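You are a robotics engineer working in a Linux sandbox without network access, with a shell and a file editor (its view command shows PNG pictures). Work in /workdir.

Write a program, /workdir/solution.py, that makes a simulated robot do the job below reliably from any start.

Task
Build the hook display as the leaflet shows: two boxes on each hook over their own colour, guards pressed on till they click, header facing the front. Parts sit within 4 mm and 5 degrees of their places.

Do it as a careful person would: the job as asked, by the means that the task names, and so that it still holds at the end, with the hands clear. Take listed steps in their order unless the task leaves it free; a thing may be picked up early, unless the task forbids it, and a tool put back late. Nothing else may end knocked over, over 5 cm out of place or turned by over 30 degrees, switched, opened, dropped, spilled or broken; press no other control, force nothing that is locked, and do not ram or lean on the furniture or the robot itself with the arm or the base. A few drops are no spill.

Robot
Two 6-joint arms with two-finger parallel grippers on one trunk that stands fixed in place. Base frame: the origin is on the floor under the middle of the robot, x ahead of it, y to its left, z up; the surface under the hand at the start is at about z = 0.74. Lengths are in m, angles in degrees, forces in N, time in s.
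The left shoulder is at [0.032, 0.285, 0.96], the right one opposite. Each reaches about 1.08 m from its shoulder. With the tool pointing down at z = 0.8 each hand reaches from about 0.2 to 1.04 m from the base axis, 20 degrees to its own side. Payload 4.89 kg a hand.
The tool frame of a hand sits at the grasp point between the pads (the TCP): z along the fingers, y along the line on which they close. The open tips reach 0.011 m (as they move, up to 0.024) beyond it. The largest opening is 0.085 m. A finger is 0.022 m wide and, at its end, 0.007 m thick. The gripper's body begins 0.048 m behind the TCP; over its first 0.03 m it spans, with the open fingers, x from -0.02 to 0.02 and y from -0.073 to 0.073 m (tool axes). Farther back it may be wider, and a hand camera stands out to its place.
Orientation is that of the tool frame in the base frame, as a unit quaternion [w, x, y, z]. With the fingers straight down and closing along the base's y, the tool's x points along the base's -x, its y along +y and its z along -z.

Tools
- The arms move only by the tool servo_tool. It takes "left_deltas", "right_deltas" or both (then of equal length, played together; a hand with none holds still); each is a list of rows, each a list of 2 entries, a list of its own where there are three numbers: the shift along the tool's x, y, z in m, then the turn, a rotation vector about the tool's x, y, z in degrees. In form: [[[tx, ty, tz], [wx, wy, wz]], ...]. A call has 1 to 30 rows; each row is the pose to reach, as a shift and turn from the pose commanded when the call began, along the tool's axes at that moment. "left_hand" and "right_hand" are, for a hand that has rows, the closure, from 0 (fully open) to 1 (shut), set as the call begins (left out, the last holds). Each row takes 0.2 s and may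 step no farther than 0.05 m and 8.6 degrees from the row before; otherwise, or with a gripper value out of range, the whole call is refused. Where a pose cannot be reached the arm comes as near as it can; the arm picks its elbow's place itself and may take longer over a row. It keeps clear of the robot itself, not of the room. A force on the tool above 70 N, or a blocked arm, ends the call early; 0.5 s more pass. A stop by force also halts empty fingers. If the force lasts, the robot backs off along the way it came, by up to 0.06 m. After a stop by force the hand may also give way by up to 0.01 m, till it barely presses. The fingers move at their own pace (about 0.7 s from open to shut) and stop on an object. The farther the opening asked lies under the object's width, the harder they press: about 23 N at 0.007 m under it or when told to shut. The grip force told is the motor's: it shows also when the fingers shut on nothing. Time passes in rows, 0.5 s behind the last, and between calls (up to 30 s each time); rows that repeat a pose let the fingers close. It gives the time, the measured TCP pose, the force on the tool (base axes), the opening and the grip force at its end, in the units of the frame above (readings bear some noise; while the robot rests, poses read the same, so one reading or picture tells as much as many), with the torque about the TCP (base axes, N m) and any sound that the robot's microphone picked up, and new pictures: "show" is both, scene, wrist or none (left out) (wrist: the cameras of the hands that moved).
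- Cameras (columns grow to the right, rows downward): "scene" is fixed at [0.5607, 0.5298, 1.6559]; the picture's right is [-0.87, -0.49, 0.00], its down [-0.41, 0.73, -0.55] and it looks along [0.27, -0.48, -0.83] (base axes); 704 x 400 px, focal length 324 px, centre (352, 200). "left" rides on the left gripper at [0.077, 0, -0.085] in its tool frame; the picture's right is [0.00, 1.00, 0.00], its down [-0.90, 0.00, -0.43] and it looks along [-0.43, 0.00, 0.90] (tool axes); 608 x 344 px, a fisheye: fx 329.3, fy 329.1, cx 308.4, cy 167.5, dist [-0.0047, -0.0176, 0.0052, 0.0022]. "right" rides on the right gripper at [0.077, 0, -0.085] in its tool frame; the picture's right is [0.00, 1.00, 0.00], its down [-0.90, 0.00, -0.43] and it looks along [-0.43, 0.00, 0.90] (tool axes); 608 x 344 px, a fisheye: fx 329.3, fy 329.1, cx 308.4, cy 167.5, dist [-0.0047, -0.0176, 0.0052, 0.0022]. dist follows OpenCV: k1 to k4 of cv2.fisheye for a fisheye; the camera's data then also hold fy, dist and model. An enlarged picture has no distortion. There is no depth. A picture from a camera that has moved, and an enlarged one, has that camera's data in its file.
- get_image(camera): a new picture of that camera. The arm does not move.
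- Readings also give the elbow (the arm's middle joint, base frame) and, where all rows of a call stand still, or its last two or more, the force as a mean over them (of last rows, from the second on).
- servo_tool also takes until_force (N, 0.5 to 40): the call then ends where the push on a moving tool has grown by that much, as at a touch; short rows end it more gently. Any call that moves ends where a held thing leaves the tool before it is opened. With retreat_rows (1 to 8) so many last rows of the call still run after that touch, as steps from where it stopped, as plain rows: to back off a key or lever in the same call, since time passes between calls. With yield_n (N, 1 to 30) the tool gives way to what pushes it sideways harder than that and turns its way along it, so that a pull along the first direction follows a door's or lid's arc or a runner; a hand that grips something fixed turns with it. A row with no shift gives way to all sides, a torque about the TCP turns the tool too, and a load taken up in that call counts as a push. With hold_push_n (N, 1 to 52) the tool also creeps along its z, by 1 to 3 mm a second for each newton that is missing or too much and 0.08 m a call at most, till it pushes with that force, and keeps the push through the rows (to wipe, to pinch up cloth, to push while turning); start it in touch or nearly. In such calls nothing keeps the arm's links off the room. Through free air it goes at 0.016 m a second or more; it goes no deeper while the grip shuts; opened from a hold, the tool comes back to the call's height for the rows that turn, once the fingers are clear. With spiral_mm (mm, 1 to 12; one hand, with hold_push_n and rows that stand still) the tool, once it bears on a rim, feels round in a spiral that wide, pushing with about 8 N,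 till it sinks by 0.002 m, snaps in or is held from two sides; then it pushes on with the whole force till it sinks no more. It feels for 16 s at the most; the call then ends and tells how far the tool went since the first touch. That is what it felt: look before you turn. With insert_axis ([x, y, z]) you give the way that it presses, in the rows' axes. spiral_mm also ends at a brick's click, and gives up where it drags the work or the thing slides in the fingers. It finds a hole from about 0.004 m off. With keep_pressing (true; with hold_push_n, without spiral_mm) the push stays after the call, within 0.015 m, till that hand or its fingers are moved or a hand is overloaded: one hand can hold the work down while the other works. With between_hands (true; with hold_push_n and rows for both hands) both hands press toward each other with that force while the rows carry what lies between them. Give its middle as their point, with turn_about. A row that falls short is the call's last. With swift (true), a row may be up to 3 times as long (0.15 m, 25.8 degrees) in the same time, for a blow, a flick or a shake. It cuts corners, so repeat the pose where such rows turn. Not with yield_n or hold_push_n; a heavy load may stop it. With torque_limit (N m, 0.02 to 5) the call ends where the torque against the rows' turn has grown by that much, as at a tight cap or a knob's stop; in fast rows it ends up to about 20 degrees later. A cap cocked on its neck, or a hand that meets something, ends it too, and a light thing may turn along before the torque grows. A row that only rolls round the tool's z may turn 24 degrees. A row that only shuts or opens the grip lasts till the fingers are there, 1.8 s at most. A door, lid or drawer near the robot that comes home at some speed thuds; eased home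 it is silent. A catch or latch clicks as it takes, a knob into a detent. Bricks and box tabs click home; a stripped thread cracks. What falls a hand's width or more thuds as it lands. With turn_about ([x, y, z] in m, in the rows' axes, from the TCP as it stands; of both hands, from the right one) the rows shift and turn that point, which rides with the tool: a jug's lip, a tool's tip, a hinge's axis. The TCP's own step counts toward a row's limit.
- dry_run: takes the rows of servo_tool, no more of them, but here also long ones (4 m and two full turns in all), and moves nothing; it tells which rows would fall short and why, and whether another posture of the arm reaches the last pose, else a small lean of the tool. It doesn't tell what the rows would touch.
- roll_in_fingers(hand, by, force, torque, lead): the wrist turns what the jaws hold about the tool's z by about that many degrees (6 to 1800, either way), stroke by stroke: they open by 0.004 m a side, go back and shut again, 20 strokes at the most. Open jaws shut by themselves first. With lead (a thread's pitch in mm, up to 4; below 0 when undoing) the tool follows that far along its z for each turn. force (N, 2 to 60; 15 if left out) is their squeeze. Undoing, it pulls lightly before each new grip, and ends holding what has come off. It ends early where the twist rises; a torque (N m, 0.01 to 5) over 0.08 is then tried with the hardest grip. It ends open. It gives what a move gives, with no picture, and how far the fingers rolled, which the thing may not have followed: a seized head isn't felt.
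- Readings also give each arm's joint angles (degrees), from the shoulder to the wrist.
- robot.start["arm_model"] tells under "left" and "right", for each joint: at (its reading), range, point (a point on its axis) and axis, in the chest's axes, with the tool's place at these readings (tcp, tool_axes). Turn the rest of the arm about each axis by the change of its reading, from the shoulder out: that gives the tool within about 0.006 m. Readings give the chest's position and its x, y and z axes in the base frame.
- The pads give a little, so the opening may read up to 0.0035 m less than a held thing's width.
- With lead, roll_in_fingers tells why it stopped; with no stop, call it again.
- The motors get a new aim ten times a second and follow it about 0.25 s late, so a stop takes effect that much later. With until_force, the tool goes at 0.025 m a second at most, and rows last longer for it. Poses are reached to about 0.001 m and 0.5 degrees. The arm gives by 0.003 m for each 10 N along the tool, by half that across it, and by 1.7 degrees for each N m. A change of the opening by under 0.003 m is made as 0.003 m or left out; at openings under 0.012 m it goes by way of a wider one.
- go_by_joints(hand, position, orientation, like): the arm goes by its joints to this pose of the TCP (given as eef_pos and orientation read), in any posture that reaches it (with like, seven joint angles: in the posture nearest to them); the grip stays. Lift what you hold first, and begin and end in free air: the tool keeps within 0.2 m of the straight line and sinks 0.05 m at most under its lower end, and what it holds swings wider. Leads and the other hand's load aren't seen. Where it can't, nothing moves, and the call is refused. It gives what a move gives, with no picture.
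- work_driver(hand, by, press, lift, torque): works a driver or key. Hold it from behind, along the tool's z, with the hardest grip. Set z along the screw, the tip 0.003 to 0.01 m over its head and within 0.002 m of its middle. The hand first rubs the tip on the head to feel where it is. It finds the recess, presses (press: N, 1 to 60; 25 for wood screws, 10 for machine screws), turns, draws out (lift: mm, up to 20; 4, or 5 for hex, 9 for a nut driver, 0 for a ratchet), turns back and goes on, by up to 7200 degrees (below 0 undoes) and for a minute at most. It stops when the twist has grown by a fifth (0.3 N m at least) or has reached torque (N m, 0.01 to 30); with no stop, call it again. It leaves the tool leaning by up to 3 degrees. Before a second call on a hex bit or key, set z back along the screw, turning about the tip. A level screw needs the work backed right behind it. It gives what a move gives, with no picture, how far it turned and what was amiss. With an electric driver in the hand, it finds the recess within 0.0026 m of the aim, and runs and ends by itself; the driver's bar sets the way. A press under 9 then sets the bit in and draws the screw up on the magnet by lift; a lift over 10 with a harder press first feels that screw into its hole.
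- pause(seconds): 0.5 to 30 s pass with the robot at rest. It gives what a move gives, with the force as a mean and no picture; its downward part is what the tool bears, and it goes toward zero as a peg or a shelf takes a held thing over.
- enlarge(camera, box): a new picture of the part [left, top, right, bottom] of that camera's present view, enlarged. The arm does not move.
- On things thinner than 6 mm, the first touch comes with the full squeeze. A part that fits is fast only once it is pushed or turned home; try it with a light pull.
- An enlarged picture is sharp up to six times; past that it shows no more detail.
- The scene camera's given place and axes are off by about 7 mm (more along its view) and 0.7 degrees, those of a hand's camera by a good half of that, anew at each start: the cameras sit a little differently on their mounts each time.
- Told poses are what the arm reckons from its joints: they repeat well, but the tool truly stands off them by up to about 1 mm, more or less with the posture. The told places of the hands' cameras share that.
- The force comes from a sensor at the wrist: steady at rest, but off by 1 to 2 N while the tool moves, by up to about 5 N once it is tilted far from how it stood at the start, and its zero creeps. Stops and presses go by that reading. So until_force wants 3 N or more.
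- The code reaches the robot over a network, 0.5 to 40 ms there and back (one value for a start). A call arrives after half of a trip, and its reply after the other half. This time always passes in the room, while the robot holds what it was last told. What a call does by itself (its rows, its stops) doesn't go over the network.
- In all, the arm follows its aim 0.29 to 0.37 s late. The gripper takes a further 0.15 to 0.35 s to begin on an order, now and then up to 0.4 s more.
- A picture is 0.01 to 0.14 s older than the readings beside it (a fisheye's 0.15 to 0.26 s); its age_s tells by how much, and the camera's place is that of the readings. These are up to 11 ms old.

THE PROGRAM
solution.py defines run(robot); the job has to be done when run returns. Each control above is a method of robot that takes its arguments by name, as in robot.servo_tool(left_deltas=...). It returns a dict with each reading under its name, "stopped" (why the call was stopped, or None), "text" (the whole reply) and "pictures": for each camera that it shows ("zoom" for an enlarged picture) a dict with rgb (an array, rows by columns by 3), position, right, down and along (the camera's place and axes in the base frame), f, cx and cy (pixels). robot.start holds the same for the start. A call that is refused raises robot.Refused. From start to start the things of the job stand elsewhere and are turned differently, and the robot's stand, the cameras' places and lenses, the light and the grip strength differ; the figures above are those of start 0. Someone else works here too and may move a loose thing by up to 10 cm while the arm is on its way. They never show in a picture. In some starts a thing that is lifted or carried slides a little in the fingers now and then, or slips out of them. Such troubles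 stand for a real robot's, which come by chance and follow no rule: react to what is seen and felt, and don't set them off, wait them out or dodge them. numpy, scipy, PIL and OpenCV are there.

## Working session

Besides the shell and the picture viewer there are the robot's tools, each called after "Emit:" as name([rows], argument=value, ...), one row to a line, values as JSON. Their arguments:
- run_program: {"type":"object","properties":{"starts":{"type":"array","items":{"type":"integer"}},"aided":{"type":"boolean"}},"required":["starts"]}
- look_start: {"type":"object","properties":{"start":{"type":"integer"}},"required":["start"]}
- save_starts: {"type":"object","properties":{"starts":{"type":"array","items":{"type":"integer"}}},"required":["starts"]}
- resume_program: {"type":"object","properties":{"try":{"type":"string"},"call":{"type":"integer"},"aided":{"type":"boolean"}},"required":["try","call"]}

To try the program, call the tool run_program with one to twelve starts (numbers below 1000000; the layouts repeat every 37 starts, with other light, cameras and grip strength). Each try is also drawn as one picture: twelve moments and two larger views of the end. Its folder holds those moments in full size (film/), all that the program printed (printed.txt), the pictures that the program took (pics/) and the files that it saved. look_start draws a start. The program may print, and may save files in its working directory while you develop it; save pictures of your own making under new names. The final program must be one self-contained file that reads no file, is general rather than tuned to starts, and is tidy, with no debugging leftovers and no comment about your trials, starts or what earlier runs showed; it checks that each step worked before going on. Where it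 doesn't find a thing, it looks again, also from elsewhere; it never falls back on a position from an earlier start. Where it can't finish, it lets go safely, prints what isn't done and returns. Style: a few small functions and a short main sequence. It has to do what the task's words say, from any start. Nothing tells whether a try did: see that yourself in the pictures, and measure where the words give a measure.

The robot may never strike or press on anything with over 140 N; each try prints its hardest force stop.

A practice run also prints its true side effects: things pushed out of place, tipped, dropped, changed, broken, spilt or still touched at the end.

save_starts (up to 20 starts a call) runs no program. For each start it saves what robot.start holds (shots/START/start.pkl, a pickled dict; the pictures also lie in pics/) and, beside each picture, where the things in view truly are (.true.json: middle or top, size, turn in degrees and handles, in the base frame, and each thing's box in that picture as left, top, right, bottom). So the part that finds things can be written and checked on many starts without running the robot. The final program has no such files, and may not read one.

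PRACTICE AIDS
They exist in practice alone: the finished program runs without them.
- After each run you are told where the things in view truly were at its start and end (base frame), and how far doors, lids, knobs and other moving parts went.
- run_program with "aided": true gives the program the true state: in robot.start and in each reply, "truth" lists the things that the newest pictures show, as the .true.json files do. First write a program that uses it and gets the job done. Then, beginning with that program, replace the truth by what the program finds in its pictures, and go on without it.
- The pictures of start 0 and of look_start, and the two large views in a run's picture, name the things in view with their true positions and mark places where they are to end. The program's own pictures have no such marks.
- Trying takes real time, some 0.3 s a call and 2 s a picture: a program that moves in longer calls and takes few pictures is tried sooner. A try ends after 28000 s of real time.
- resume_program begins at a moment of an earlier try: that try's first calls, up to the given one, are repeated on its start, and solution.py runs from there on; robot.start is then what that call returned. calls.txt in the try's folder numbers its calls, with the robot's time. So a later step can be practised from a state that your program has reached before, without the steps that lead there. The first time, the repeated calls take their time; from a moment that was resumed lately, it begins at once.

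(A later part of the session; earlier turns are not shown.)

Emit:
run_program(starts=[49,50,51,52,53,54,55], aided=true)

```text
start 49: the program ran to its end; ended at 745 s after 259 calls; force stops 0; side effects: none; picture: runs/024_start49/film.png
truly, at the start (base frame, m): peg panel middle [1.002, -0.33, 0.835], turned -87.0 degrees; header sign middle [0.978, -0.066, 0.768], turned -89.0 degrees; display hook middle [0.802, -0.304, 0.779], turned -87.0 degrees; lens wipes box middle [0.667, 0.182, 0.787], turned -73.0 degrees; lens wipes box middle [0.743, 0.242, 0.787], turned -58.0 degrees; display hook middle [0.804, -0.354, 0.779], turned -87.0 degrees; shoe wipes box middle [0.706, 0.372, 0.787], turned -54.0 degrees; shoe wipes box middle [0.945, 0.09, 0.787], turned 2.0 degrees; display hook middle [0.807, -0.404, 0.779], turned -87.0 degrees; stain wipes box middle [0.675, 0.06, 0.787], turned -104.0 degrees; stain wipes box middle [0.823, 0.292, 0.787], turned -57.0 degrees; tip guard middle [0.722, -0.208, 0.75], turned -113.0 degrees; tip guard middle [0.703, -0.32, 0.75], turned -97.0 degrees; tip guard middle [0.696, -0.42, 0.75], turned -125.0 degrees; hook rest middle [0.832, -0.353, 0.768], turned -87.0 degrees; display foot middle [0.795, -0.05, 0.763], turned -90.0 degrees
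truly, at the end (base frame, m): peg panel middle [0.835, -0.05, 0.845], turned -90.0 degrees; header sign middle [0.978, -0.066, 0.768], turned -89.0 degrees; display hook middle [0.741, -0.011, 0.772], turned -85.0 degrees; lens wipes box middle [0.667, 0.182, 0.787], turned -73.0 degrees; lens wipes box middle [0.743, 0.242, 0.787], turned -58.0 degrees; display hook middle [0.738, 0.016, 0.772], turned -89.0 degrees; shoe wipes box middle [0.706, 0.372, 0.787], turned -54.0 degrees; shoe wipes box middle [0.945, 0.09, 0.787], turned 2.0 degrees; display hook middle [0.796, 0.026, 0.896], turned -90.0 degrees; stain wipes box middle [0.675, 0.06, 0.787], turned -104.0 degrees; stain wipes box middle [0.823, 0.292, 0.787], turned -57.0 degrees; tip guard middle [0.722, -0.208, 0.75], turned -113.0 degrees; tip guard middle [0.703, -0.32, 0.75], turned -97.0 degrees; tip guard middle [0.696, -0.42, 0.75], turned -125.0 degrees
TRUE panel 0.5; hook 152.0; box -132 -132 -132 -108 -108 -108 236.1; guard 271.8; header 231.2
66 DROP hook [758 -12 921] | 67 !hook was dropped. | 117 DROP hook [755  15 930] | 118 !hook was dropped. | 165 Setback: there is no grip on the hook. | 202 Setback: there is no grip on the hook. | 226 Setback: there is no grip on the hook. | 252 Setback: there is no grip on the hook. | 256 Not done: hook over yellow, hook over red, rear teal box, rear yellow  ...  | real 1379 s

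start 50: the program ran to its end; ended at 2044 s after 864 calls; force stops 0; side effects: none; picture: runs/024_start50/film.png
truly, at the start (base frame, m): peg panel middle [0.999, -0.323, 0.835], turned -101.0 degrees; header sign middle [0.99, 0.016, 0.768], turned -87.0 degrees; display hook middle [0.867, -0.307, 0.779], turned -102.0 degrees; lens wipes box middle [0.65, 0.172, 0.787], turned -93.0 degrees; lens wipes box middle [0.932, 0.252, 0.787], turned -72.0 degrees; display hook middle [0.857, -0.356, 0.779], turned -102.0 degrees; shoe wipes box middle [0.84, 0.314, 0.787], turned 85.0 degrees; shoe wipes box middle [0.92, 0.076, 0.787], turned 17.0 degrees; display hook middle [0.847, -0.405, 0.779], turned -102.0 degrees; stain wipes box middle [0.685, 0.024, 0.787], turned -95.0 degrees; stain wipes box middle [0.854, 0.096, 0.787], turned -126.0 degrees; tip guard middle [0.699, -0.26, 0.75], turned -125.0 degrees; tip guard middle [0.682, -0.319, 0.75], turned -117.0 degrees; tip guard middle [0.633, -0.423, 0.75], turned -94.0 degrees; display foot middle [0.795, -0.1, 0.763], turned -90.0 degrees; hook rest middle [0.885, -0.361, 0.768], turned -102.0 degrees
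truly, at the end (base frame, m): peg panel middle [0.834, -0.1, 0.845], turned -90.0 degrees; header sign middle [0.959, -0.065, 0.747], turned -96.0 degrees; display hook middle [0.795, -0.024, 0.895], turned -90.0 degrees; lens wipes box middle [0.784, -0.024, 0.847], turned 90.0 degrees; lens wipes box middle [0.808, -0.024, 0.848], turned -90.0 degrees; display hook middle [0.795, -0.1, 0.895], turned -90.0 degrees; shoe wipes box middle [0.806, -0.1, 0.847], turned 90.0 degrees; shoe wipes box middle [0.782, -0.1, 0.847], turned 90.0 degrees; display hook middle [0.795, -0.175, 0.895], turned -90.0 degrees; stain wipes box middle [0.808, -0.175, 0.847], turned -90.0 degrees; stain wipes box middle [0.784, -0.175, 0.847], turned -90.0 degrees; tip guard middle [0.751, -0.024, 0.883], turned -89.0 degrees; tip guard middle [0.751, -0.175, 0.883], turned 91.0 degrees; tip guard middle [0.751, -0.1, 0.883], turned -89.0 degrees
TRUE panel 1.1; hook 2.1; box 1 -1 1 1 -1 1 1.5; guard 2.4; header 239.6
104 DROP hook [ 827 -404  825] | 105 !hook was dropped. | 142 !fingers shut at 0.0 mm instead of 5 mm. | 177 !fingers shut at 0.0 mm instead of 5 mm. | 216 DROP hook [ 736 -204  829] | 217 !hook was dropped. | 254 Setback: no hook has been found. | 377 DROP box [718   1 843] | 378 !teal box was dropped. | 510 DROP guard [725 -99 882] | 511 !guard was dropped. | 570 !guard is not where it was. | 60 ... ['861 Not done: header'] | real 3210 s

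start 51: the program ran to its end; ended at 1612 s after 712 calls; force stops 0; side effects: none; picture: runs/024_start51/film.png
truly, at the start (base frame, m): peg panel middle [1.031, -0.394, 0.835], turned -60.0 degrees; header sign middle [0.937, 0.242, 0.768], turned 101.0 degrees; display hook middle [0.828, -0.33, 0.779], turned -78.0 degrees; lens wipes box middle [0.704, 0.201, 0.787], turned -106.0 degrees; lens wipes box middle [0.81, 0.272, 0.787], turned -98.0 degrees; display hook middle [0.838, -0.379, 0.779], turned -78.0 degrees; shoe wipes box middle [0.809, 0.176, 0.787], turned -108.0 degrees; shoe wipes box middle [0.926, 0.1, 0.787], turned 3.0 degrees; display hook middle [0.848, -0.427, 0.779], turned -78.0 degrees; stain wipes box middle [0.72, 0.114, 0.787], turned -83.0 degrees; stain wipes box middle [0.863, 0.131, 0.787], turned -109.0 degrees; tip guard middle [0.766, -0.275, 0.75], turned -62.0 degrees; tip guard middle [0.697, -0.332, 0.75], turned -108.0 degrees; tip guard middle [0.698, -0.39, 0.75], turned -84.0 degrees; night pad pack middle [0.466, 0.814, 0.85], turned -1.0 degrees; hook rest middle [0.865, -0.373, 0.768], turned -78.0 degrees
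truly, at the end (base frame, m): peg panel middle [0.885, -0.1, 0.845], turned -90.0 degrees; header sign middle [0.937, 0.242, 0.768], turned 101.0 degrees; display hook middle [0.845, -0.024, 0.895], turned -90.0 degrees; lens wipes box middle [0.831, -0.024, 0.847], turned -90.0 degrees; lens wipes box middle [0.861, -0.024, 0.848], turned -90.0 degrees; display hook middle [0.845, -0.1, 0.895], turned -90.0 degrees; shoe wipes box middle [0.869, -0.1, 0.848], turned -90.0 degrees; shoe wipes box middle [0.835, -0.1, 0.847], turned 90.0 degrees; display hook middle [0.845, -0.176, 0.895], turned -90.0 degrees; stain wipes box middle [0.858, -0.176, 0.847], turned -90.0 degrees; stain wipes box middle [0.834, -0.176, 0.847], turned 90.0 degrees; tip guard middle [0.844, -0.028, 0.764], turned 79.0 degrees; tip guard middle [0.802, -0.176, 0.883], turned -99.0 degrees; tip guard middle [0.802, -0.024, 0.883], turned -92.0 degrees; night pad pack middle [0.65, 0.812, 1.117], turned 1.0 degrees
TRUE panel 0.5; hook 1.8; box 4 12 1 -2 2 1 11.5; guard 76.0; header 390.4
104 DROP hook [ 803 -182  928] | 105 !hook was dropped. | 153 DROP hook [ 803 -182  958] | 154 !hook was dropped. | 190 set down hook | 264 DROP box [780   5 897] | 265 !red box was dropped. | 304 DROP box [721 -54 796] | 305 !red box was dropped. | 420 DROP guard [773 -26 897] | 421 !guard was dropped. | 460 DROP guard [ 657 -243  865] | 461 !guard was dropped. | 540 Setback: there is no grip on  ... ['709 Not done: rear yellow box, guard over yellow, header'] | real 2853 s

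start 52: the program ran to its end; ended at 478 s after 194 calls; force stops 0; side effects: none; picture: runs/024_start52/film.png
truly, at the start (base frame, m): peg panel middle [0.982, -0.343, 0.835], turned -80.0 degrees; header sign middle [0.908, 0.113, 0.768], turned 179.0 degrees; display hook middle [0.816, -0.295, 0.779], turned -102.0 degrees; lens wipes box middle [0.653, 0.232, 0.787], turned -51.0 degrees; lens wipes box middle [0.952, 0.238, 0.787], turned -74.0 degrees; display hook middle [0.806, -0.344, 0.779], turned -102.0 degrees; shoe wipes box middle [0.683, 0.336, 0.787], turned 41.0 degrees; shoe wipes box middle [0.968, 0.048, 0.787], turned 104.0 degrees; display hook middle [0.795, -0.393, 0.779], turned -102.0 degrees; stain wipes box middle [0.655, 0.094, 0.787], turned -96.0 degrees; stain wipes box middle [0.758, 0.282, 0.787], turned -53.0 degrees; tip guard middle [0.631, -0.165, 0.75], turned -106.0 degrees; tip guard middle [0.821, -0.241, 0.75], turned -94.0 degrees; tip guard middle [0.624, -0.343, 0.75], turned -90.0 degrees; hook rest middle [0.833, -0.35, 0.768], turned -102.0 degrees; display foot middle [0.795, -0.05, 0.763], turned -90.0 degrees
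truly, at the end (base frame, m): peg panel middle [0.835, -0.05, 0.845], turned -90.0 degrees; header sign middle [0.908, 0.113, 0.768], turned 179.0 degrees; display hook middle [0.795, 0.027, 0.896], turned -90.0 degrees; lens wipes box middle [0.653, 0.232, 0.787], turned -51.0 degrees; lens wipes box middle [0.952, 0.238, 0.787], turned -74.0 degrees; display hook middle [0.795, -0.125, 0.896], turned -90.0 degrees; shoe wipes box middle [0.683, 0.336, 0.787], turned 41.0 degrees; shoe wipes box middle [0.968, 0.048, 0.787], turned 104.0 degrees; display hook middle [0.743, -0.405, 0.747], turned 108.0 degrees; stain wipes box middle [0.655, 0.094, 0.787], turned -96.0 degrees; stain wipes box middle [0.758, 0.282, 0.787], turned -53.0 degrees; tip guard middle [0.631, -0.165, 0.75], turned -106.0 degrees; tip guard middle [0.821, -0.241, 0.75], turned -94.0 degrees; tip guard middle [0.624, -0.343, 0.75], turned -90.0 degrees; hook rest middle [0.832, -0.35, 0.768], turned -101.0 degrees; panel holder middle [0.982, -0.343, 0.753], turned -80.0 degrees
TRUE panel 0.5; hook 75.0; box 160 160 160 -128 -128 185 261.0; guard 263.3; header 254.3
85 DROP hook [ 776 -268  852] | 86 !hook was dropped. | 126 DROP hook [ 791 -365  833] | 127 !hook was dropped. | 171 !right arm was stopped: fell short. | 174 !right arm has no free way back. | 177 !right arm has no free way back. | 180 !right arm has no free way back. | 183 !right arm has no free way back. | 187 While standing clear: the right arm has no free way back. | 191 While standing clear ... ['191 Not done: hook over yellow, hook over red, rear teal box, rear yellow '] | real 934 s

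start 53: the program ran to its end; ended at 505 s after 176 calls; force stops 0; side effects: none; picture: runs/024_start53/film.png
truly, at the start (base frame, m): peg panel middle [1.066, -0.376, 0.835], turned -76.0 degrees; header sign middle [0.958, -0.204, 0.768], turned -96.0 degrees; display hook middle [0.831, -0.332, 0.779], turned -88.0 degrees; lens wipes box middle [0.83, 0.158, 0.787], turned -75.0 degrees; lens wipes box middle [0.945, 0.284, 0.787], turned 155.0 degrees; display hook middle [0.832, -0.382, 0.779], turned -88.0 degrees; shoe wipes box middle [0.778, 0.217, 0.787], turned -111.0 degrees; shoe wipes box middle [0.994, 0.075, 0.787], turned -74.0 degrees; display hook middle [0.834, -0.432, 0.779], turned -88.0 degrees; stain wipes box middle [0.784, 0.085, 0.787], turned 47.0 degrees; stain wipes box middle [0.921, 0.215, 0.787], turned -73.0 degrees; tip guard middle [0.704, -0.212, 0.75], turned -93.0 degrees; tip guard middle [0.717, -0.274, 0.75], turned -102.0 degrees; tip guard middle [0.708, -0.386, 0.75], turned -103.0 degrees; hook rest middle [0.86, -0.381, 0.768], turned -88.0 degrees; display foot middle [0.845, -0.1, 0.763], turned -90.0 degrees
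truly, at the end (base frame, m): peg panel middle [1.067, -0.379, 0.845], turned -76.0 degrees; header sign middle [0.958, -0.204, 0.768], turned -96.0 degrees; display hook middle [0.831, -0.332, 0.779], turned -88.0 degrees; lens wipes box middle [0.83, 0.158, 0.787], turned -75.0 degrees; lens wipes box middle [0.945, 0.284, 0.787], turned 155.0 degrees; display hook middle [0.832, -0.382, 0.779], turned -88.0 degrees; shoe wipes box middle [0.778, 0.217, 0.787], turned -111.0 degrees; shoe wipes box middle [0.994, 0.075, 0.787], turned -74.0 degrees; display hook middle [0.834, -0.432, 0.779], turned -88.0 degrees; stain wipes box middle [0.784, 0.085, 0.787], turned 47.0 degrees; stain wipes box middle [0.921, 0.215, 0.787], turned -73.0 degrees; tip guard middle [0.704, -0.212, 0.75], turned -93.0 degrees; tip guard middle [0.717, -0.274, 0.75], turned -102.0 degrees; tip guard middle [0.708, -0.386, 0.75], turned -103.0 degrees; night pad pack middle [0.65, 0.812, 1.117], turned 1.0 degrees
TRUE panel 333.1; hook 330.0; box -73 -73 -73 -49 -49 -49 277.7; guard 251.3; header 221.1
44 !panel slipped. | 78 !left camera cannot get to a place to look from. | 108 !left camera cannot get to a place to look from. | 139 !left camera cannot get to a place to look from. | 169 !left camera cannot get to a place to look from. | 173 Not done: panel, hook over teal, hook over yellow, hook over red, rear ...  | real 861 s

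start 54: the program ran to its end; ended at 1297 s after 597 calls; force stops 0; side effects: none; picture: runs/024_start54/film.png
truly, at the start (base frame, m): peg panel middle [1.022, -0.307, 0.835], turned -94.0 degrees; header sign middle [0.982, 0.309, 0.768], turned 103.0 degrees; display hook middle [0.894, -0.174, 0.779], turned -104.0 degrees; lens wipes box middle [0.791, 0.279, 0.787], turned 75.0 degrees; lens wipes box middle [0.828, 0.416, 0.787], turned -76.0 degrees; display hook middle [0.882, -0.223, 0.779], turned -104.0 degrees; shoe wipes box middle [0.718, 0.283, 0.787], turned -123.0 degrees; shoe wipes box middle [0.975, 0.162, 0.787], turned 28.0 degrees; display hook middle [0.87, -0.271, 0.779], turned -104.0 degrees; stain wipes box middle [0.88, 0.194, 0.787], turned -76.0 degrees; stain wipes box middle [0.905, 0.284, 0.787], turned -81.0 degrees; tip guard middle [0.783, -0.262, 0.75], turned -53.0 degrees; tip guard middle [0.775, -0.183, 0.75], turned -118.0 degrees; tip guard middle [0.698, -0.347, 0.75], turned -121.0 degrees; hook rest middle [0.909, -0.229, 0.768], turned -104.0 degrees; display foot middle [0.845, 0.0, 0.763], turned -90.0 degrees
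truly, at the end (base frame, m): peg panel middle [0.884, 0.0, 0.845], turned -90.0 degrees; header sign middle [0.982, 0.309, 0.768], turned 103.0 degrees; display hook middle [0.845, -0.076, 0.895], turned -90.0 degrees; lens wipes box middle [0.855, 0.077, 0.847], turned 90.0 degrees; lens wipes box middle [0.831, 0.077, 0.847], turned -90.0 degrees; display hook middle [0.845, 0.077, 0.895], turned -90.0 degrees; shoe wipes box middle [0.856, 0.0, 0.847], turned -90.0 degrees; shoe wipes box middle [0.832, 0.001, 0.847], turned 90.0 degrees; display hook middle [0.845, 0.0, 0.895], turned -90.0 degrees; stain wipes box middle [0.857, -0.076, 0.847], turned -90.0 degrees; stain wipes box middle [0.833, -0.076, 0.847], turned -90.0 degrees; tip guard middle [0.815, -0.085, 0.764], turned -56.0 degrees; tip guard middle [0.801, 0.077, 0.883], turned -90.0 degrees; tip guard middle [0.801, 0.0, 0.883], turned 86.0 degrees
TRUE panel 1.1; hook 2.1; box -2 -1 -0 -2 -1 -0 2.7; guard 76.0; header 371.0
66 DROP hook [ 882 -223  848] | 67 !hook was dropped. | 183 DROP box [773  23 846] | 184 !yellow box was dropped. | 220 DROP box [756   9 830] | 221 !yellow box was dropped. | 354 !fingers shut at 0.0 mm instead of 18 mm. | 417 DROP guard [770 -96 841] | 418 !guard was dropped. | 458 DROP guard [ 714 -280  789] | 459 !guard was dropped. | 512 Setback: there is no grip on the guard. | 540 Setback:  ... ['594 Not done: guard over red, header'] | real 2150 s

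start 55: the program ran to its end; ended at 567 s after 227 calls; force stops 0; side effects: none; picture: runs/024_start55/film.png
truly, at the start (base frame, m): peg panel middle [0.959, -0.369, 0.835], turned -94.0 degrees; header sign middle [0.961, 0.005, 0.768], turned -73.0 degrees; display hook middle [0.819, -0.341, 0.779], turned -103.0 degrees; lens wipes box middle [0.769, 0.229, 0.787], turned -82.0 degrees; lens wipes box middle [0.784, 0.336, 0.787], turned -129.0 degrees; display hook middle [0.808, -0.39, 0.779], turned -103.0 degrees; shoe wipes box middle [0.713, 0.172, 0.787], turned -142.0 degrees; shoe wipes box middle [0.829, 0.091, 0.787], turned -113.0 degrees; display hook middle [0.796, -0.439, 0.779], turned -103.0 degrees; stain wipes box middle [0.742, 0.087, 0.787], turned -76.0 degrees; stain wipes box middle [0.847, 0.233, 0.787], turned -114.0 degrees; tip guard middle [0.704, -0.317, 0.75], turned 76.0 degrees; tip guard middle [0.729, -0.278, 0.75], turned -113.0 degrees; tip guard middle [0.648, -0.396, 0.75], turned -86.0 degrees; display foot middle [0.795, -0.1, 0.763], turned -90.0 degrees; hook rest middle [0.835, -0.396, 0.768], turned -103.0 degrees
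truly, at the end (base frame, m): peg panel middle [0.835, -0.1, 0.845], turned -90.0 degrees; header sign middle [0.961, 0.005, 0.768], turned -73.0 degrees; display hook middle [0.741, -0.034, 0.772], turned -92.0 degrees; lens wipes box middle [0.769, 0.229, 0.787], turned -82.0 degrees; lens wipes box middle [0.784, 0.336, 0.787], turned -129.0 degrees; display hook middle [0.796, -0.023, 0.896], turned -90.0 degrees; shoe wipes box middle [0.713, 0.172, 0.787], turned -142.0 degrees; shoe wipes box middle [0.829, 0.091, 0.787], turned -113.0 degrees; display hook middle [0.796, -0.099, 0.896], turned -90.0 degrees; stain wipes box middle [0.742, 0.087, 0.787], turned -76.0 degrees; stain wipes box middle [0.847, 0.233, 0.787], turned -114.0 degrees; tip guard middle [0.704, -0.317, 0.75], turned 76.0 degrees; tip guard middle [0.729, -0.278, 0.75], turned -113.0 degrees; tip guard middle [0.648, -0.396, 0.75], turned -86.0 degrees; night pad pack middle [0.6, 0.812, 1.117], turned 1.0 degrees
TRUE panel 0.5; hook 77.0; box 21 21 21 -41 -41 -41 274.5; guard 288.6; header 244.3
66 DROP hook [757 -34 958] | 67 !hook was dropped. | 145 Setback: there is no grip on the hook. | 170 Setback: there is no grip on the hook. | 196 Setback: there is no grip on the hook. | 220 Setback: there is no grip on the hook. | 224 Not done: hook over red, rear teal box, rear yellow box, rear red box, ...  | real 957 s
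```

```bash
cd /workdir; echo == 53; awk '$1>=35 && $1<=110' runs/024_start53/log.txt | cut -c1-200 | head -30; echo == 52; awk '$1>=126' runs/024_start52/log.txt | cut -c1-200 | grep -v CHECK | head -30; echo == 55; awk '$1>=66 && $1<=146' runs/024_start55/log.txt | cut -c1-200 | grep -E "find|PICK|>>>|lacking" | head -30
```

```text
== 53
 35  99s SURVEY ('teal', 'yellow', 'red') ['foo', 'pan', 'hoo', 'pan', 'hea', 'tea', 'tea', 'yel', 'yel', 'red', 'red', 'gua', 'gua', 'gua', 'hoo', 'hoo', 'hoo'] [array([ 1.3,  1.2, -1.9,  0.5, -0.1, 
 35  99s PICK panel right grip 0 cost 0.8 [1065.7 -374.1  836. ]
 38 110s    refit panel [38] q 0.98 ok [-0.5 -0.2 -0.3] [-0.1  0.4 -0.2] E [-0.8  1.7  0.7] tilt 0
 44 120s    stopped: row 5 (right hand): the held thing left the tool; the commanded pose is now the meas
 44 120s >>> Setback: the panel slipped out of the fingers.
 44 120s RECOVER
 44 120s    open right None [ 0.1  1.5 -1.2]
 62 162s INSPECT
 72 188s    refit foot [65, 67, 70, 72] q 0.96 ok [-0.7 -0.1 -0. ] [-0.  -0.  -0.1] E [-0.9  0.7 -0. ] tilt 0
 72 188s    refit panel [49, 51, 53, 57, 60, 62] q 0.35 FAILED [0. 0. 0.] [-0.  0. -0.] E [-1.3  4.5 -9.5] tilt 5
 72 188s    find panel []
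 78 220s >>> Setback: the left camera cannot get to a place to look from.
 78 220s RECOVER
 92 249s INSPECT
102 279s    refit foot [95, 97, 100, 102] q 0.97 ok [-0.4 -0.1 -0. ] [ 0.  -0.  -0.1] E [-1.   0.6 -0. ] tilt 0
102 279s    refit panel [81, 83, 85, 88, 90, 92] q 0.38 FAILED [0. 0. 0.] [-0.  0. -0.] E [-1.3  4.5 -9.5] tilt 5
102 279s    find panel []
108 313s >>> Setback: the left camera cannot get to a place to look from.
108 313s RECOVER
== 52
126 321s >>> DROP hook [ 791 -365  833]
127 322s >>> Setback: the hook was dropped.
127 322s RECOVER
127 322s    open right None [ 0.4  0.4 -0.7]
144 357s INSPECT
154 386s    refit panel [147, 149, 152, 154] q 0.92 ok [0.4 0.2 0. ] [-0. -0.  0.] E [-0.5 -0.4  1.2] tilt 0
154 386s    refit hook [147, 149, 152, 154] q 0.92 ok [-0.1 -0.1 -0.1] [0.  0.  0.1] E [ 0.7 -0.9  0.1] tilt 91
154 386s    refit hook [132, 134, 136, 140, 142, 144] q 0.19 FAILED [0. 0. 0.] [-0. -0.  0.] E [52.1 11.1 32.5] tilt 96
154 386s    refit hook [132, 134, 136, 140, 142, 144] q 0.12 FAILED [0. 0. 0.] [-0. -0.  0.] E [61.9 60.1 32.5] tilt 96
154 386s    refit hook [132, 134, 136, 140, 142, 144] q 0.18 FAILED [0. 0. 0.] [-0. -0.  0.] E [ 58.7 -53.8  32.5] tilt 96
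154 386s    find hook [([742, -404, 750], 'E [-0.8  0.8  3. ] tilt 96', [0.0, -1.0, 0.0])]
154 386s    lacking []
154 386s PICK hook right grip 323 cost 6.7 [ 755.8 -242.4  750. ]
157 422s    refit hook [157] q 0.78 ok [ 0.1 -0.1 -0.2] [ 0.1  0.1 -0.9] E [-0.1 -0.5  2.8] tilt 96
163 432s    gap 4.4 force [-1.2  0.4 -0.7]
167 442s    refit panel [166, 167] q 0.95 ok [0.1 0.6 0. ] [-0.   0.1  0.2] E [-0.4  0.1  1.2] tilt 0
167 442s    refit hook [166, 167] q 0.87 ok [0.5 3.1 0.4] [ 0.4 -0.3 -5.6] E [ 0.4 -0.8  0.3] tilt 91
169 447s    open right [ 835.  -127.2  915.9] [-1.5  2.5 -3.1]
171 449s >>> Setback: the right arm was stopped: fell short.
171 449s RECOVER
174 453s >>> Setback: the right arm has no free way back.
174 453s RECOVER
177 457s >>> Setback: the right arm has no free way back.
177 457s RECOVER
180 460s >>> Setback: the right arm has no free way back.
180 460s RECOVER
183 464s >>> Setback: the right arm has no free way back.
187 472s >>> While standing clear: the right arm has no free way back.
191 477s >>> While standing clear: the right arm has no free way back.
191 477s >>> Not done: hook over yellow, hook over red, rear teal box, rear yellow box, rear red box, front teal box, front yellow box, front red box, guard over teal, guard over yellow, guard over re
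== 55
 66 163s >>> DROP hook [757 -34 958]
 67 164s >>> Setback: the hook was dropped.
 96 235s    find hook []
106 290s    find hook [([741, -33, 771], 'E [ 0.2  0.5 -0.2] tilt 96', [0.1, 0.0, 1.0])]
106 290s    lacking []
106 290s PICK hook right grip 80 cost 3.1 [ 808.3 -389.1  779.3]
126 336s PICK hook right grip 8 cost 2.6 [ 796.7 -437.8  779.8]
145 366s >>> Setback: there is no grip on the hook.
```

View /workdir/runs/024_start53/film.png

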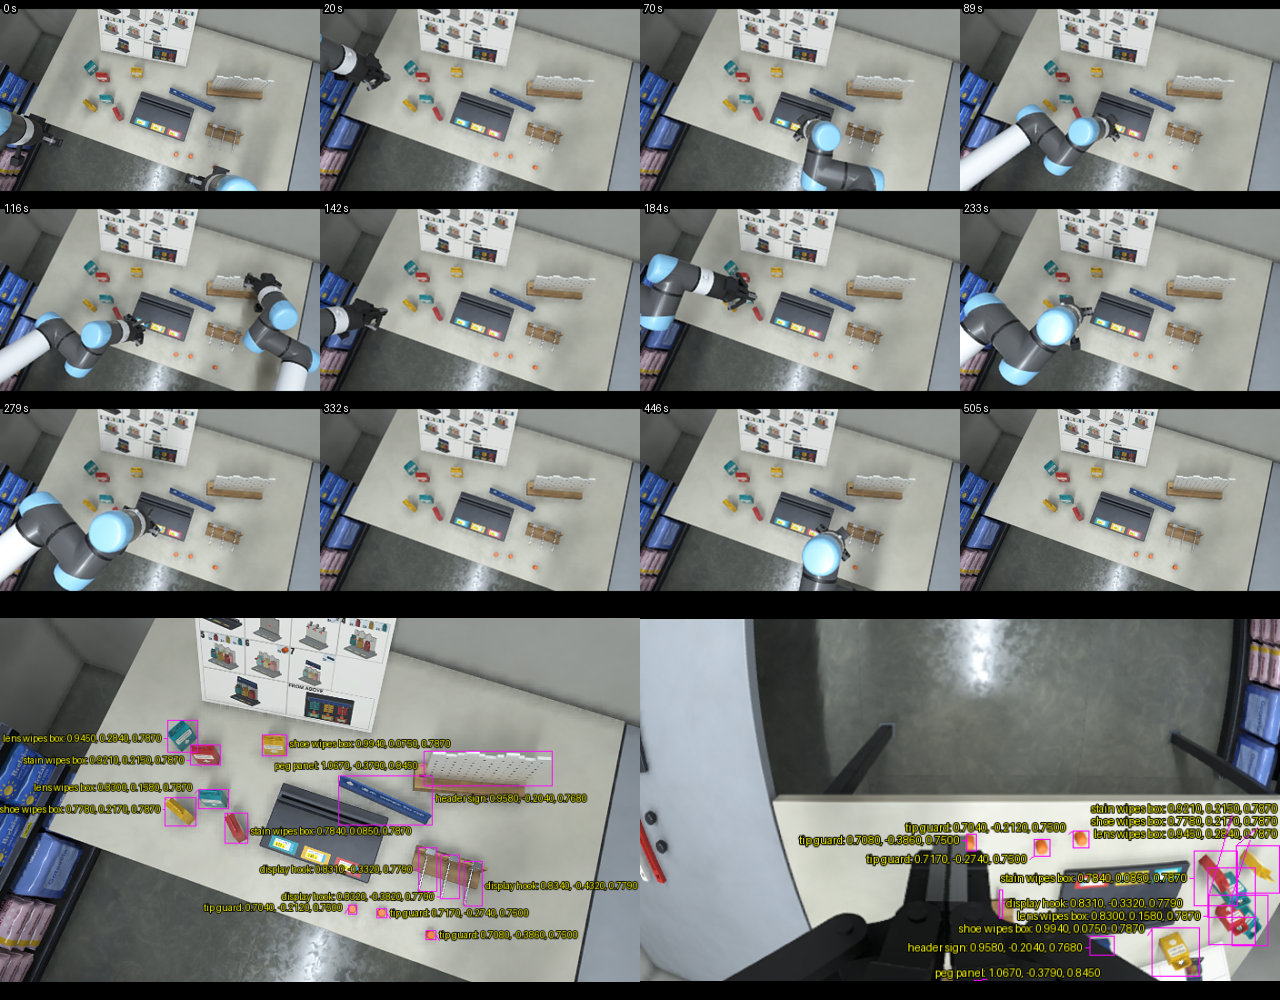

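```bash
cd /workdir; wc -l src/*.py; cat src/a_geometry.py src/b_arm.py
```

```text
  122 src/a_geometry.py
  221 src/b_arm.py
  132 src/c_parts.py
  276 src/d_vision.py
  291 src/e_world.py
  216 src/f_grips.py
  441 src/g_task.py
  127 src/z_debug.py
 1826 total
"""Builds the hook display: panel, hooks, boxes, guards and header, in the leaflet's order.

Poses are 4x4 matrices in metres. A cuboid is the 4x4 matrix that maps the cube [-1, 1]^3 onto it.
Each part's own frame has x pointing to the back of the finished display, y to the left and z up.
"""
import collections
import contextlib
import dataclasses
import functools
import itertools

import cv2
import numpy as np
from scipy.optimize import least_squares
from scipy.spatial import ConvexHull
from scipy.spatial.transform import Rotation

X, Y, Z = np.eye(3)
MM = 0.001
TABLE = 0.74
norm, inv = np.linalg.norm, np.linalg.inv


class Trouble(Exception):
    """A step did not work."""


# ---------------------------------------------------------------- geometry

def pose(position=(0, 0, 0), rotvec=(0, 0, 0)):
    """One pose, or a stack of poses if the arguments are stacks."""
    position, rotvec = np.broadcast_arrays(np.asarray(position, float), np.asarray(rotvec, float))
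    T = np.tile(np.eye(4), position.shape[:-1] + (1, 1))
    T[..., :3, :3] = Rotation.from_rotvec(rotvec.copy()).as_matrix()
    T[..., :3, 3] = position
    return T


def shift(x=0, y=0, z=0):
    """A translation given in millimetres."""
    T = np.eye(4)
    T[:3, 3] = x * MM, y * MM, z * MM
    return T


def turn(axis, degrees):
    return pose(rotvec=np.multiply.outer(np.radians(degrees), axis))


def rotvec_of(T):
    return Rotation.from_matrix(T[..., :3, :3]).as_rotvec()


def apply(T, points):
    return points @ T[..., :3, :3].swapaxes(-1, -2) + (T[..., None, :3, 3] if T.ndim > 2 else T[:3, 3])


def unit(v):
    return v / (norm(v, axis=-1, keepdims=True) + 1e-12)


def apart(A, B):
    """Distance in metres and angle in degrees between two poses."""
    return norm(A[:3, 3] - B[:3, 3]), np.degrees(norm(rotvec_of(inv(A) @ B)))


def between(A, B, share):
    """Poses on the straight way from A to B."""
    share = np.asarray(share, float)[..., None]
    T = A @ pose(rotvec=share * rotvec_of(inv(A) @ B))
    T[..., :3, 3] = A[:3, 3] + share * (B[:3, 3] - A[:3, 3])
    return T


def block(x0, x1, y0, y1, z0, z1):
    """A cuboid given by its limits in millimetres."""
    half = np.abs([x1 - x0, y1 - y0, z1 - z0]) * MM / 2
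    return shift((x0 + x1) / 2, (y0 + y1) / 2, (z0 + z1) / 2) @ np.diag([*half, 1])


def bar(p, q, across, half_across, half_thick, overhang=0.0):
    """A cuboid that runs from p to q."""
    along = unit(q - p)
    third = along[[1, 2, 0]] * across[[2, 0, 1]] - along[[2, 0, 1]] * across[[1, 2, 0]]
    T = np.eye(4)
    T[:3] = np.array([along * (norm(q - p) / 2 + overhang), across * half_across, third * half_thick, (p + q) / 2]).T
    return T


def widened(cuboids, margin):
    wider = cuboids.copy()
    wider[:, :3, :3] *= 1 + margin / norm(cuboids[:, :3, :3], axis=1, keepdims=True)
    return wider


def corners(cuboids):
    return apply(np.reshape(cuboids, (-1, 4, 4)), np.array(list(itertools.product((-1.0, 1.0), repeat=3)))).reshape(-1, 3)


def clearance(a, b, enough=0.03):
    """The least gap between two stacks of cuboids, by separating axes; negative where they overlap."""
    offset = b[None, :, :3, 3] - a[:, None, :3, 3]
    extent = np.abs(a[:, None, :3, :3]).sum(-1) + np.abs(b[:, :3, :3]).sum(-1)
    i, j = np.nonzero((np.abs(offset) - extent).max(-1) < enough)
    if not len(i):
        return enough
    A, B = a[i, :3, :3], b[j, :3, :3]
    u, v = unit(A.swapaxes(1, 2)), unit(B.swapaxes(1, 2))
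    axes = np.concatenate([u, v, np.cross(u[:, :, None], v[:, None]).reshape(-1, 9, 3)], 1)
    axes = np.where(norm(axes, axis=-1, keepdims=True) < 1e-4, u[:, :1], unit(axes))
    gaps = np.abs(axes @ offset[i, j, :, None])[..., 0] - np.abs(axes @ A).sum(-1) - np.abs(axes @ B).sum(-1)
    return min(enough, gaps.max(1).min())


def behind(eye, points, cuboids):
    """For each cuboid and each point, whether the cuboid hides the point from the eye."""
    local = inv(cuboids)
    start = apply(local, eye[None])
    ray = apply(local, points) - start + 1e-12
    near, far = (-np.sign(ray) - start) / ray, (np.sign(ray) - start) / ray
    inside = np.minimum(far.min(-1), 1) - np.maximum(near.max(-1), 0)
    return inside * norm(points - eye, axis=1) > 1.2 * MM

# ---------------------------------------------------------------- the arms

UPPER_ARM, FOREARM, WRIST_ASIDE, WRIST_LINK, HAND_LENGTH = 0.425, 0.392, 0.134, 0.1, 0.242
WIDEST = 0.085
CAMERA_PLACE = np.array([0.077, 0, -0.085])
POINT_DOWN = np.diag([-1.0, 1.0, -1.0, 1.0])
RISES = (0, 0.03, 0.07, 0.12, 0.18, 0.25, 0.33)
MIRROR = np.diag([1.0, -1.0, 1.0, 1.0])
HAND_BODY = np.array([block(-17, 17, -21, 21, -75, -51), block(-22, 22, -44, 44, -105, -72),
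                      block(-39, 39, -39, 39, -165, -100), block(-60, -35, -19, 19, -132, -86),
                      shift(84, 0, -103) @ turn(Y, -25.5) @ block(-19, 19, -20, 20, -19, 19),
                      block(38, 75, -8, 8, -136, -108), block(-46, 46, -46, 46, -305, -165)])


def fingertip(gap):
    """How far the fingers reach beyond the TCP at this opening."""
    return np.interp(gap / MM, [0, 26, 50, 60, 66, 85], [24, 23.8, 20.9, 18.8, 17.2, 11]) * MM


@functools.lru_cache(64)
def hand_cuboids(gap):
    half, tip = gap / MM / 2, fingertip(gap) / MM
    root, knuckle = np.array([0, half + 7, tip - 44]) * MM, np.array([0, half + 30, tip - 50]) * MM
    finger = np.array([block(-11, 11, half, half + 7.5, tip - 38, tip - 2), block(-8, 8, half, half + 7.5, tip - 4, tip),
                       block(-9, 9, half + 7, half + 13.5, tip - 45, tip - 6),
                       bar(root, knuckle, X, 0.015, 0.007), bar(root, np.array([0, 0.013, -0.082]), X, 0.02, 0.006),
                       bar(knuckle, np.array([0, 0.058 + 0.1 * gap, -0.067 - 0.3 * gap]), X, 0.017, 0.008, 0.007)])
    return np.concatenate([finger, MIRROR @ finger, HAND_BODY])


def camera_pose(picture):
    """The pose whose axes are a picture's right, down and along."""
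    T = np.eye(4)
    T[:3] = np.array([picture[key] for key in ('right', 'down', 'along', 'position')]).T
    return T


class Arm:
    """One arm: its kinematics, its shape, its camera and its moves."""

    def __init__(self, robot, name):
        self.robot, self.name, self.other = robot, name, None
        self.side = 1 if name == 'left' else -1
        self.base = np.array([0.06, 0.42 * self.side, 0.96])
        self.home = pose([0.5, 0.4 * self.side, 1.1]) @ POINT_DOWN
        self.grip = self.held = self.grasp = self.held_gap = self.taken_from = None
        self.read(robot.start)
        self.aim = self.tool
        self.lens = robot.start['pictures'][name]
        self.mount = pose(CAMERA_PLACE, rotvec_of(inv(self.tool) @ camera_pose(self.lens)))
        self.mount_error, self.white_balance = np.zeros(6), None

    def joints(self, T, reserve=0):
        """Azimuth, shoulder, elbow, hand pitch, hand yaw and roll for a tool pose.

        None if it is out of reach, or leaves a joint less than reserve degrees from its limit.
        """
        wrist = T[:3, 3] - HAND_LENGTH * T[:3, 2] - self.base
        radius = np.hypot(wrist[0], wrist[1])
        if radius < 0.23 + 0.005 * reserve:
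            return None
        azimuth = np.arctan2(wrist[1], wrist[0]) + self.side * np.arcsin(WRIST_ASIDE / radius)
        c, s = np.cos(azimuth), np.sin(azimuth)
        x, _, z = (np.array([[c, s, 0], [-s, c, 0], [0, 0, 1]]) @ T[:3, :3]).T
        pitch, yaw = np.arctan2(-z[0], -z[2]), np.arccos(np.clip(-self.side * z[1], -1, 1))
        out = c * wrist[0] + s * wrist[1] - WRIST_LINK * np.cos(pitch)
        up = wrist[2] + WRIST_LINK * np.sin(pitch)
        bend = (out ** 2 + up ** 2 - UPPER_ARM ** 2 - FOREARM ** 2) / (2 * UPPER_ARM * FOREARM)
        elbow = np.arccos(np.clip(bend, -1, 1))
        shoulder = np.arctan2(out, up) - np.arctan2(FOREARM * np.sin(elbow), UPPER_ARM + FOREARM * bend)
        link = np.array([np.cos(pitch), 0, -np.sin(pitch)])
        roll = np.arctan2(self.side * link @ np.cross(x, z), -link @ x)
        angles = np.degrees([elbow, shoulder + elbow - pitch, yaw, roll, pitch])
        if np.any(angles - reserve < [12, -24, 13, -174, -114]) or np.any(angles + reserve > [152, 254, 164, 174, 114]):
            return None
        return np.array([azimuth, shoulder, elbow, pitch, yaw, roll])

    def skeleton(self, q):
        """The arm's sideways axis and its joints' places, from the elbow to the wrist."""
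        azimuth, shoulder, elbow, pitch = q[:4]
        out = np.array([np.cos(azimuth), np.sin(azimuth), 0])
        inward = self.side * np.array([out[1], -out[0], 0])
        a = self.base + UPPER_ARM * (np.sin(shoulder) * out + np.cos(shoulder) * Z)
        b = a + FOREARM * (np.sin(shoulder + elbow) * out + np.cos(shoulder + elbow) * Z)
        c = b + WRIST_ASIDE * inward
        return inward, a, b, c, c + WRIST_LINK * (np.cos(pitch) * out - np.sin(pitch) * Z)

    def tool_at(self, q):
        azimuth, _, _, pitch, yaw, roll = np.degrees(q)
        T = turn(Z, azimuth) @ turn(Y, pitch) @ turn(X, self.side * (yaw - 90)) @ POINT_DOWN @ turn(Z, -self.side * roll)
        T[:3, 3] = self.skeleton(q)[-1] + HAND_LENGTH * T[:3, 2]
        return T

    def links(self, q):
        """Upper arm, forearm and the two wrist housings as cuboids."""
        inward, a, b, c, d = self.skeleton(q)
        return np.array([bar(self.base + 0.138 * inward, a + 0.138 * inward, inward, 0.07, 0.06, 0.06),
                         bar(a, b, inward, 0.062, 0.05, 0.048),
                         bar(b, c, unit(d - c), 0.048, 0.048), bar(c, d, inward, 0.048, 0.048, 0.05)])

    def shape(self, T, gap):
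        """The arm and its hand at a tool pose, as cuboids."""
        hand, q = T @ hand_cuboids(round(gap, 3)), self.joints(T)
        return hand if q is None else np.concatenate([hand, self.links(q)])

    def body(self):
        return self.shape(self.tool, self.gap)

    def read(self, reply):
        rotation = Rotation.from_quat(np.roll(reply[self.name + '_orientation'], -1))
        self.tool = pose(reply[self.name + '_eef_pos'], rotation.as_rotvec())
        self.force = np.array(reply[self.name + '_ft_force'], float)
        self.gap = float(reply[self.name + '_finger_gap'])
        self.heard = reply['text'].partition('heard:')[2]
        if self.held:
            self.held.pose = self.tool @ self.grasp

    def servo(self, poses, gap=None, **options):
        """Goes through up to 30 poses; returns why it was stopped, or None."""
        steps = inv(self.aim) @ np.array(poses)
        options[self.name + '_deltas'] = np.stack([steps[:, :3, 3], np.degrees(rotvec_of(steps))], 1).tolist()
        if gap is not None:
            options[self.name + '_hand'] = float(np.clip(1 - gap / WIDEST, 0, 1))
        force_before = self.force
        reply = self.robot.servo_tool(**options)
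        self.read(reply)
        self.other.read(reply)
        distance, angle = apart(poses[-1], self.tool)
        stopped = reply['stopped'] or ('fell short' if distance > 0.02 or angle > 5 else None)
        touching = norm(self.force - force_before) > 3 or norm(self.force) > 7
        self.aim = self.tool if stopped else poses[-1] if touching else between(poses[-1], self.tool, 0.5)
        if self.held and (self.gap < self.held_gap - 2 * MM or 'left the tool' in str(stopped)):
            thing, self.held = self.held, None
            thing.dropped = True
            raise Trouble(f'the {thing.kind.name} slipped out of the fingers')
        return stopped

    def follow(self, waypoints, step=0.04, settle=1, **options):
        """Goes along straight lines through the waypoints, at most one step a row, and settles."""
        rows, last = [], self.aim
        for T in waypoints:
            distance, angle = apart(last, T)
            count = int(np.ceil(max(distance / step, angle / 7.5) - 1e-6))
            rows += list(between(last, T, np.arange(1, count + 1) / count)) if count else []
            last = T
        rows += [last] * settle
        for first in range(0, len(rows), 30):
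            stopped = self.servo(rows[first:first + 30], **options)
            if stopped:
                return stopped
        return None

    def go(self, waypoints, step=0.04):
        """Follows waypoints through free air and comes to rest."""
        if stopped := self.follow(waypoints, step, settle=2):
            raise Trouble(f'the {self.name} arm was stopped: {stopped}')

    def set_gap(self, gap):
        self.servo([self.aim], gap)

    def room(self, T, gap, obstacles, load=None, reserve=4):
        """The clearance that the arm, its hand and its load have at a tool pose; negative where it cannot be."""
        q = self.joints(T, reserve)
        if q is None:
            return -np.inf
        hand, links = T @ hand_cuboids(round(gap, 3)), self.links(q)
        carried = hand[:-1] if load is None else np.concatenate([hand[:-1], T @ load])
        return min(clearance(carried, obstacles), clearance(np.concatenate([hand[-1:], links]), obstacles) - 0.008,
                   2 * clearance(carried, links[:2]))

    def room_along(self, waypoints, gap, obstacles, load=None):
        """The least clearance on the straight lines through the waypoints."""
        least = self.room(waypoints[0], gap, obstacles, load)
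        for A, B in zip(waypoints, waypoints[1:]):
            if least < 0:
                break
            count = int(norm(A[:3, 3] - B[:3, 3]) / 0.018) + 1
            for T in between(A, B, np.arange(1, count + 1) / count):
                least = min(least, self.room(T, gap, obstacles, load))
        return least

    def swing(self, A, B, straight):
        """Poses from A to B that turn the hand by its joints, with the TCP on a straight line if asked."""
        qa, qb = self.joints(A), self.joints(B)
        if qa is None or qb is None:
            return None
        count = int(max(apart(A, B)[0] / 0.03, norm(np.degrees(qb - qa)[[0, 3, 4, 5]]) / 6.5)) + 1
        share = np.arange(1, count + 1) / count
        poses = np.array([self.tool_at(qa + s * (qb - qa)) for s in share])
        if straight:
            poses[:, :3, 3] = between(A, B, share)[:, :3, 3]
        return list(poses)

    def route(self, start, goal, gap, obstacles, load=None, margin=0.016):
        """The lowest free way from start to goal as a list of poses, or None. It may rise and draw in at both ends."""
        ends = [(T[:3, 3], self.room(T, gap, obstacles, load, 0)) for T in (start, goal)]
        if ends[0][1] < -0.01 or ends[1][1] < -0.003:
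            return None

        def free(T):
            wanted = min(margin, *(room + 0.2 * norm(T[:3, 3] - p) for p, room in ends)) - 0.002
            return self.room(T, gap, obstacles, load, 0) >= max(wanted, -0.01)

        def passable(poses):
            return (poses and all(map(free, poses[::4])) and all(map(free, poses))
                    and np.abs(np.diff([self.joints(T) for T in poses], axis=0)).max(initial=0) < 0.45)

        @functools.cache
        def escapes(end, up):
            T = (start, goal)[end]
            share = np.linspace(0, 1, 2 + int(up / 0.025))[:, None]
            inward = unit((self.base - T[:3, 3]) * [1, 1, 0])
            ways = (list(pose(share * up * Z + share ** 2 * back * inward) @ T) for back in (0, 0.02, 0.04, 0.08, 0.14, 0.2))
            return list(itertools.islice(filter(passable, ways), 2))

        for rises in sorted(itertools.product(RISES, repeat=2), key=sum):
            for out, home, straight in itertools.product(escapes(0, rises[0]), escapes(1, rises[1]), (True, False)):
                if passable(across := self.swing(out[-1], home[-1], straight)):
                    return out + across + home[::-1]
        return self.route(start, goal, gap, obstacles, load, margin / 2) if margin > 0.005 else None
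```

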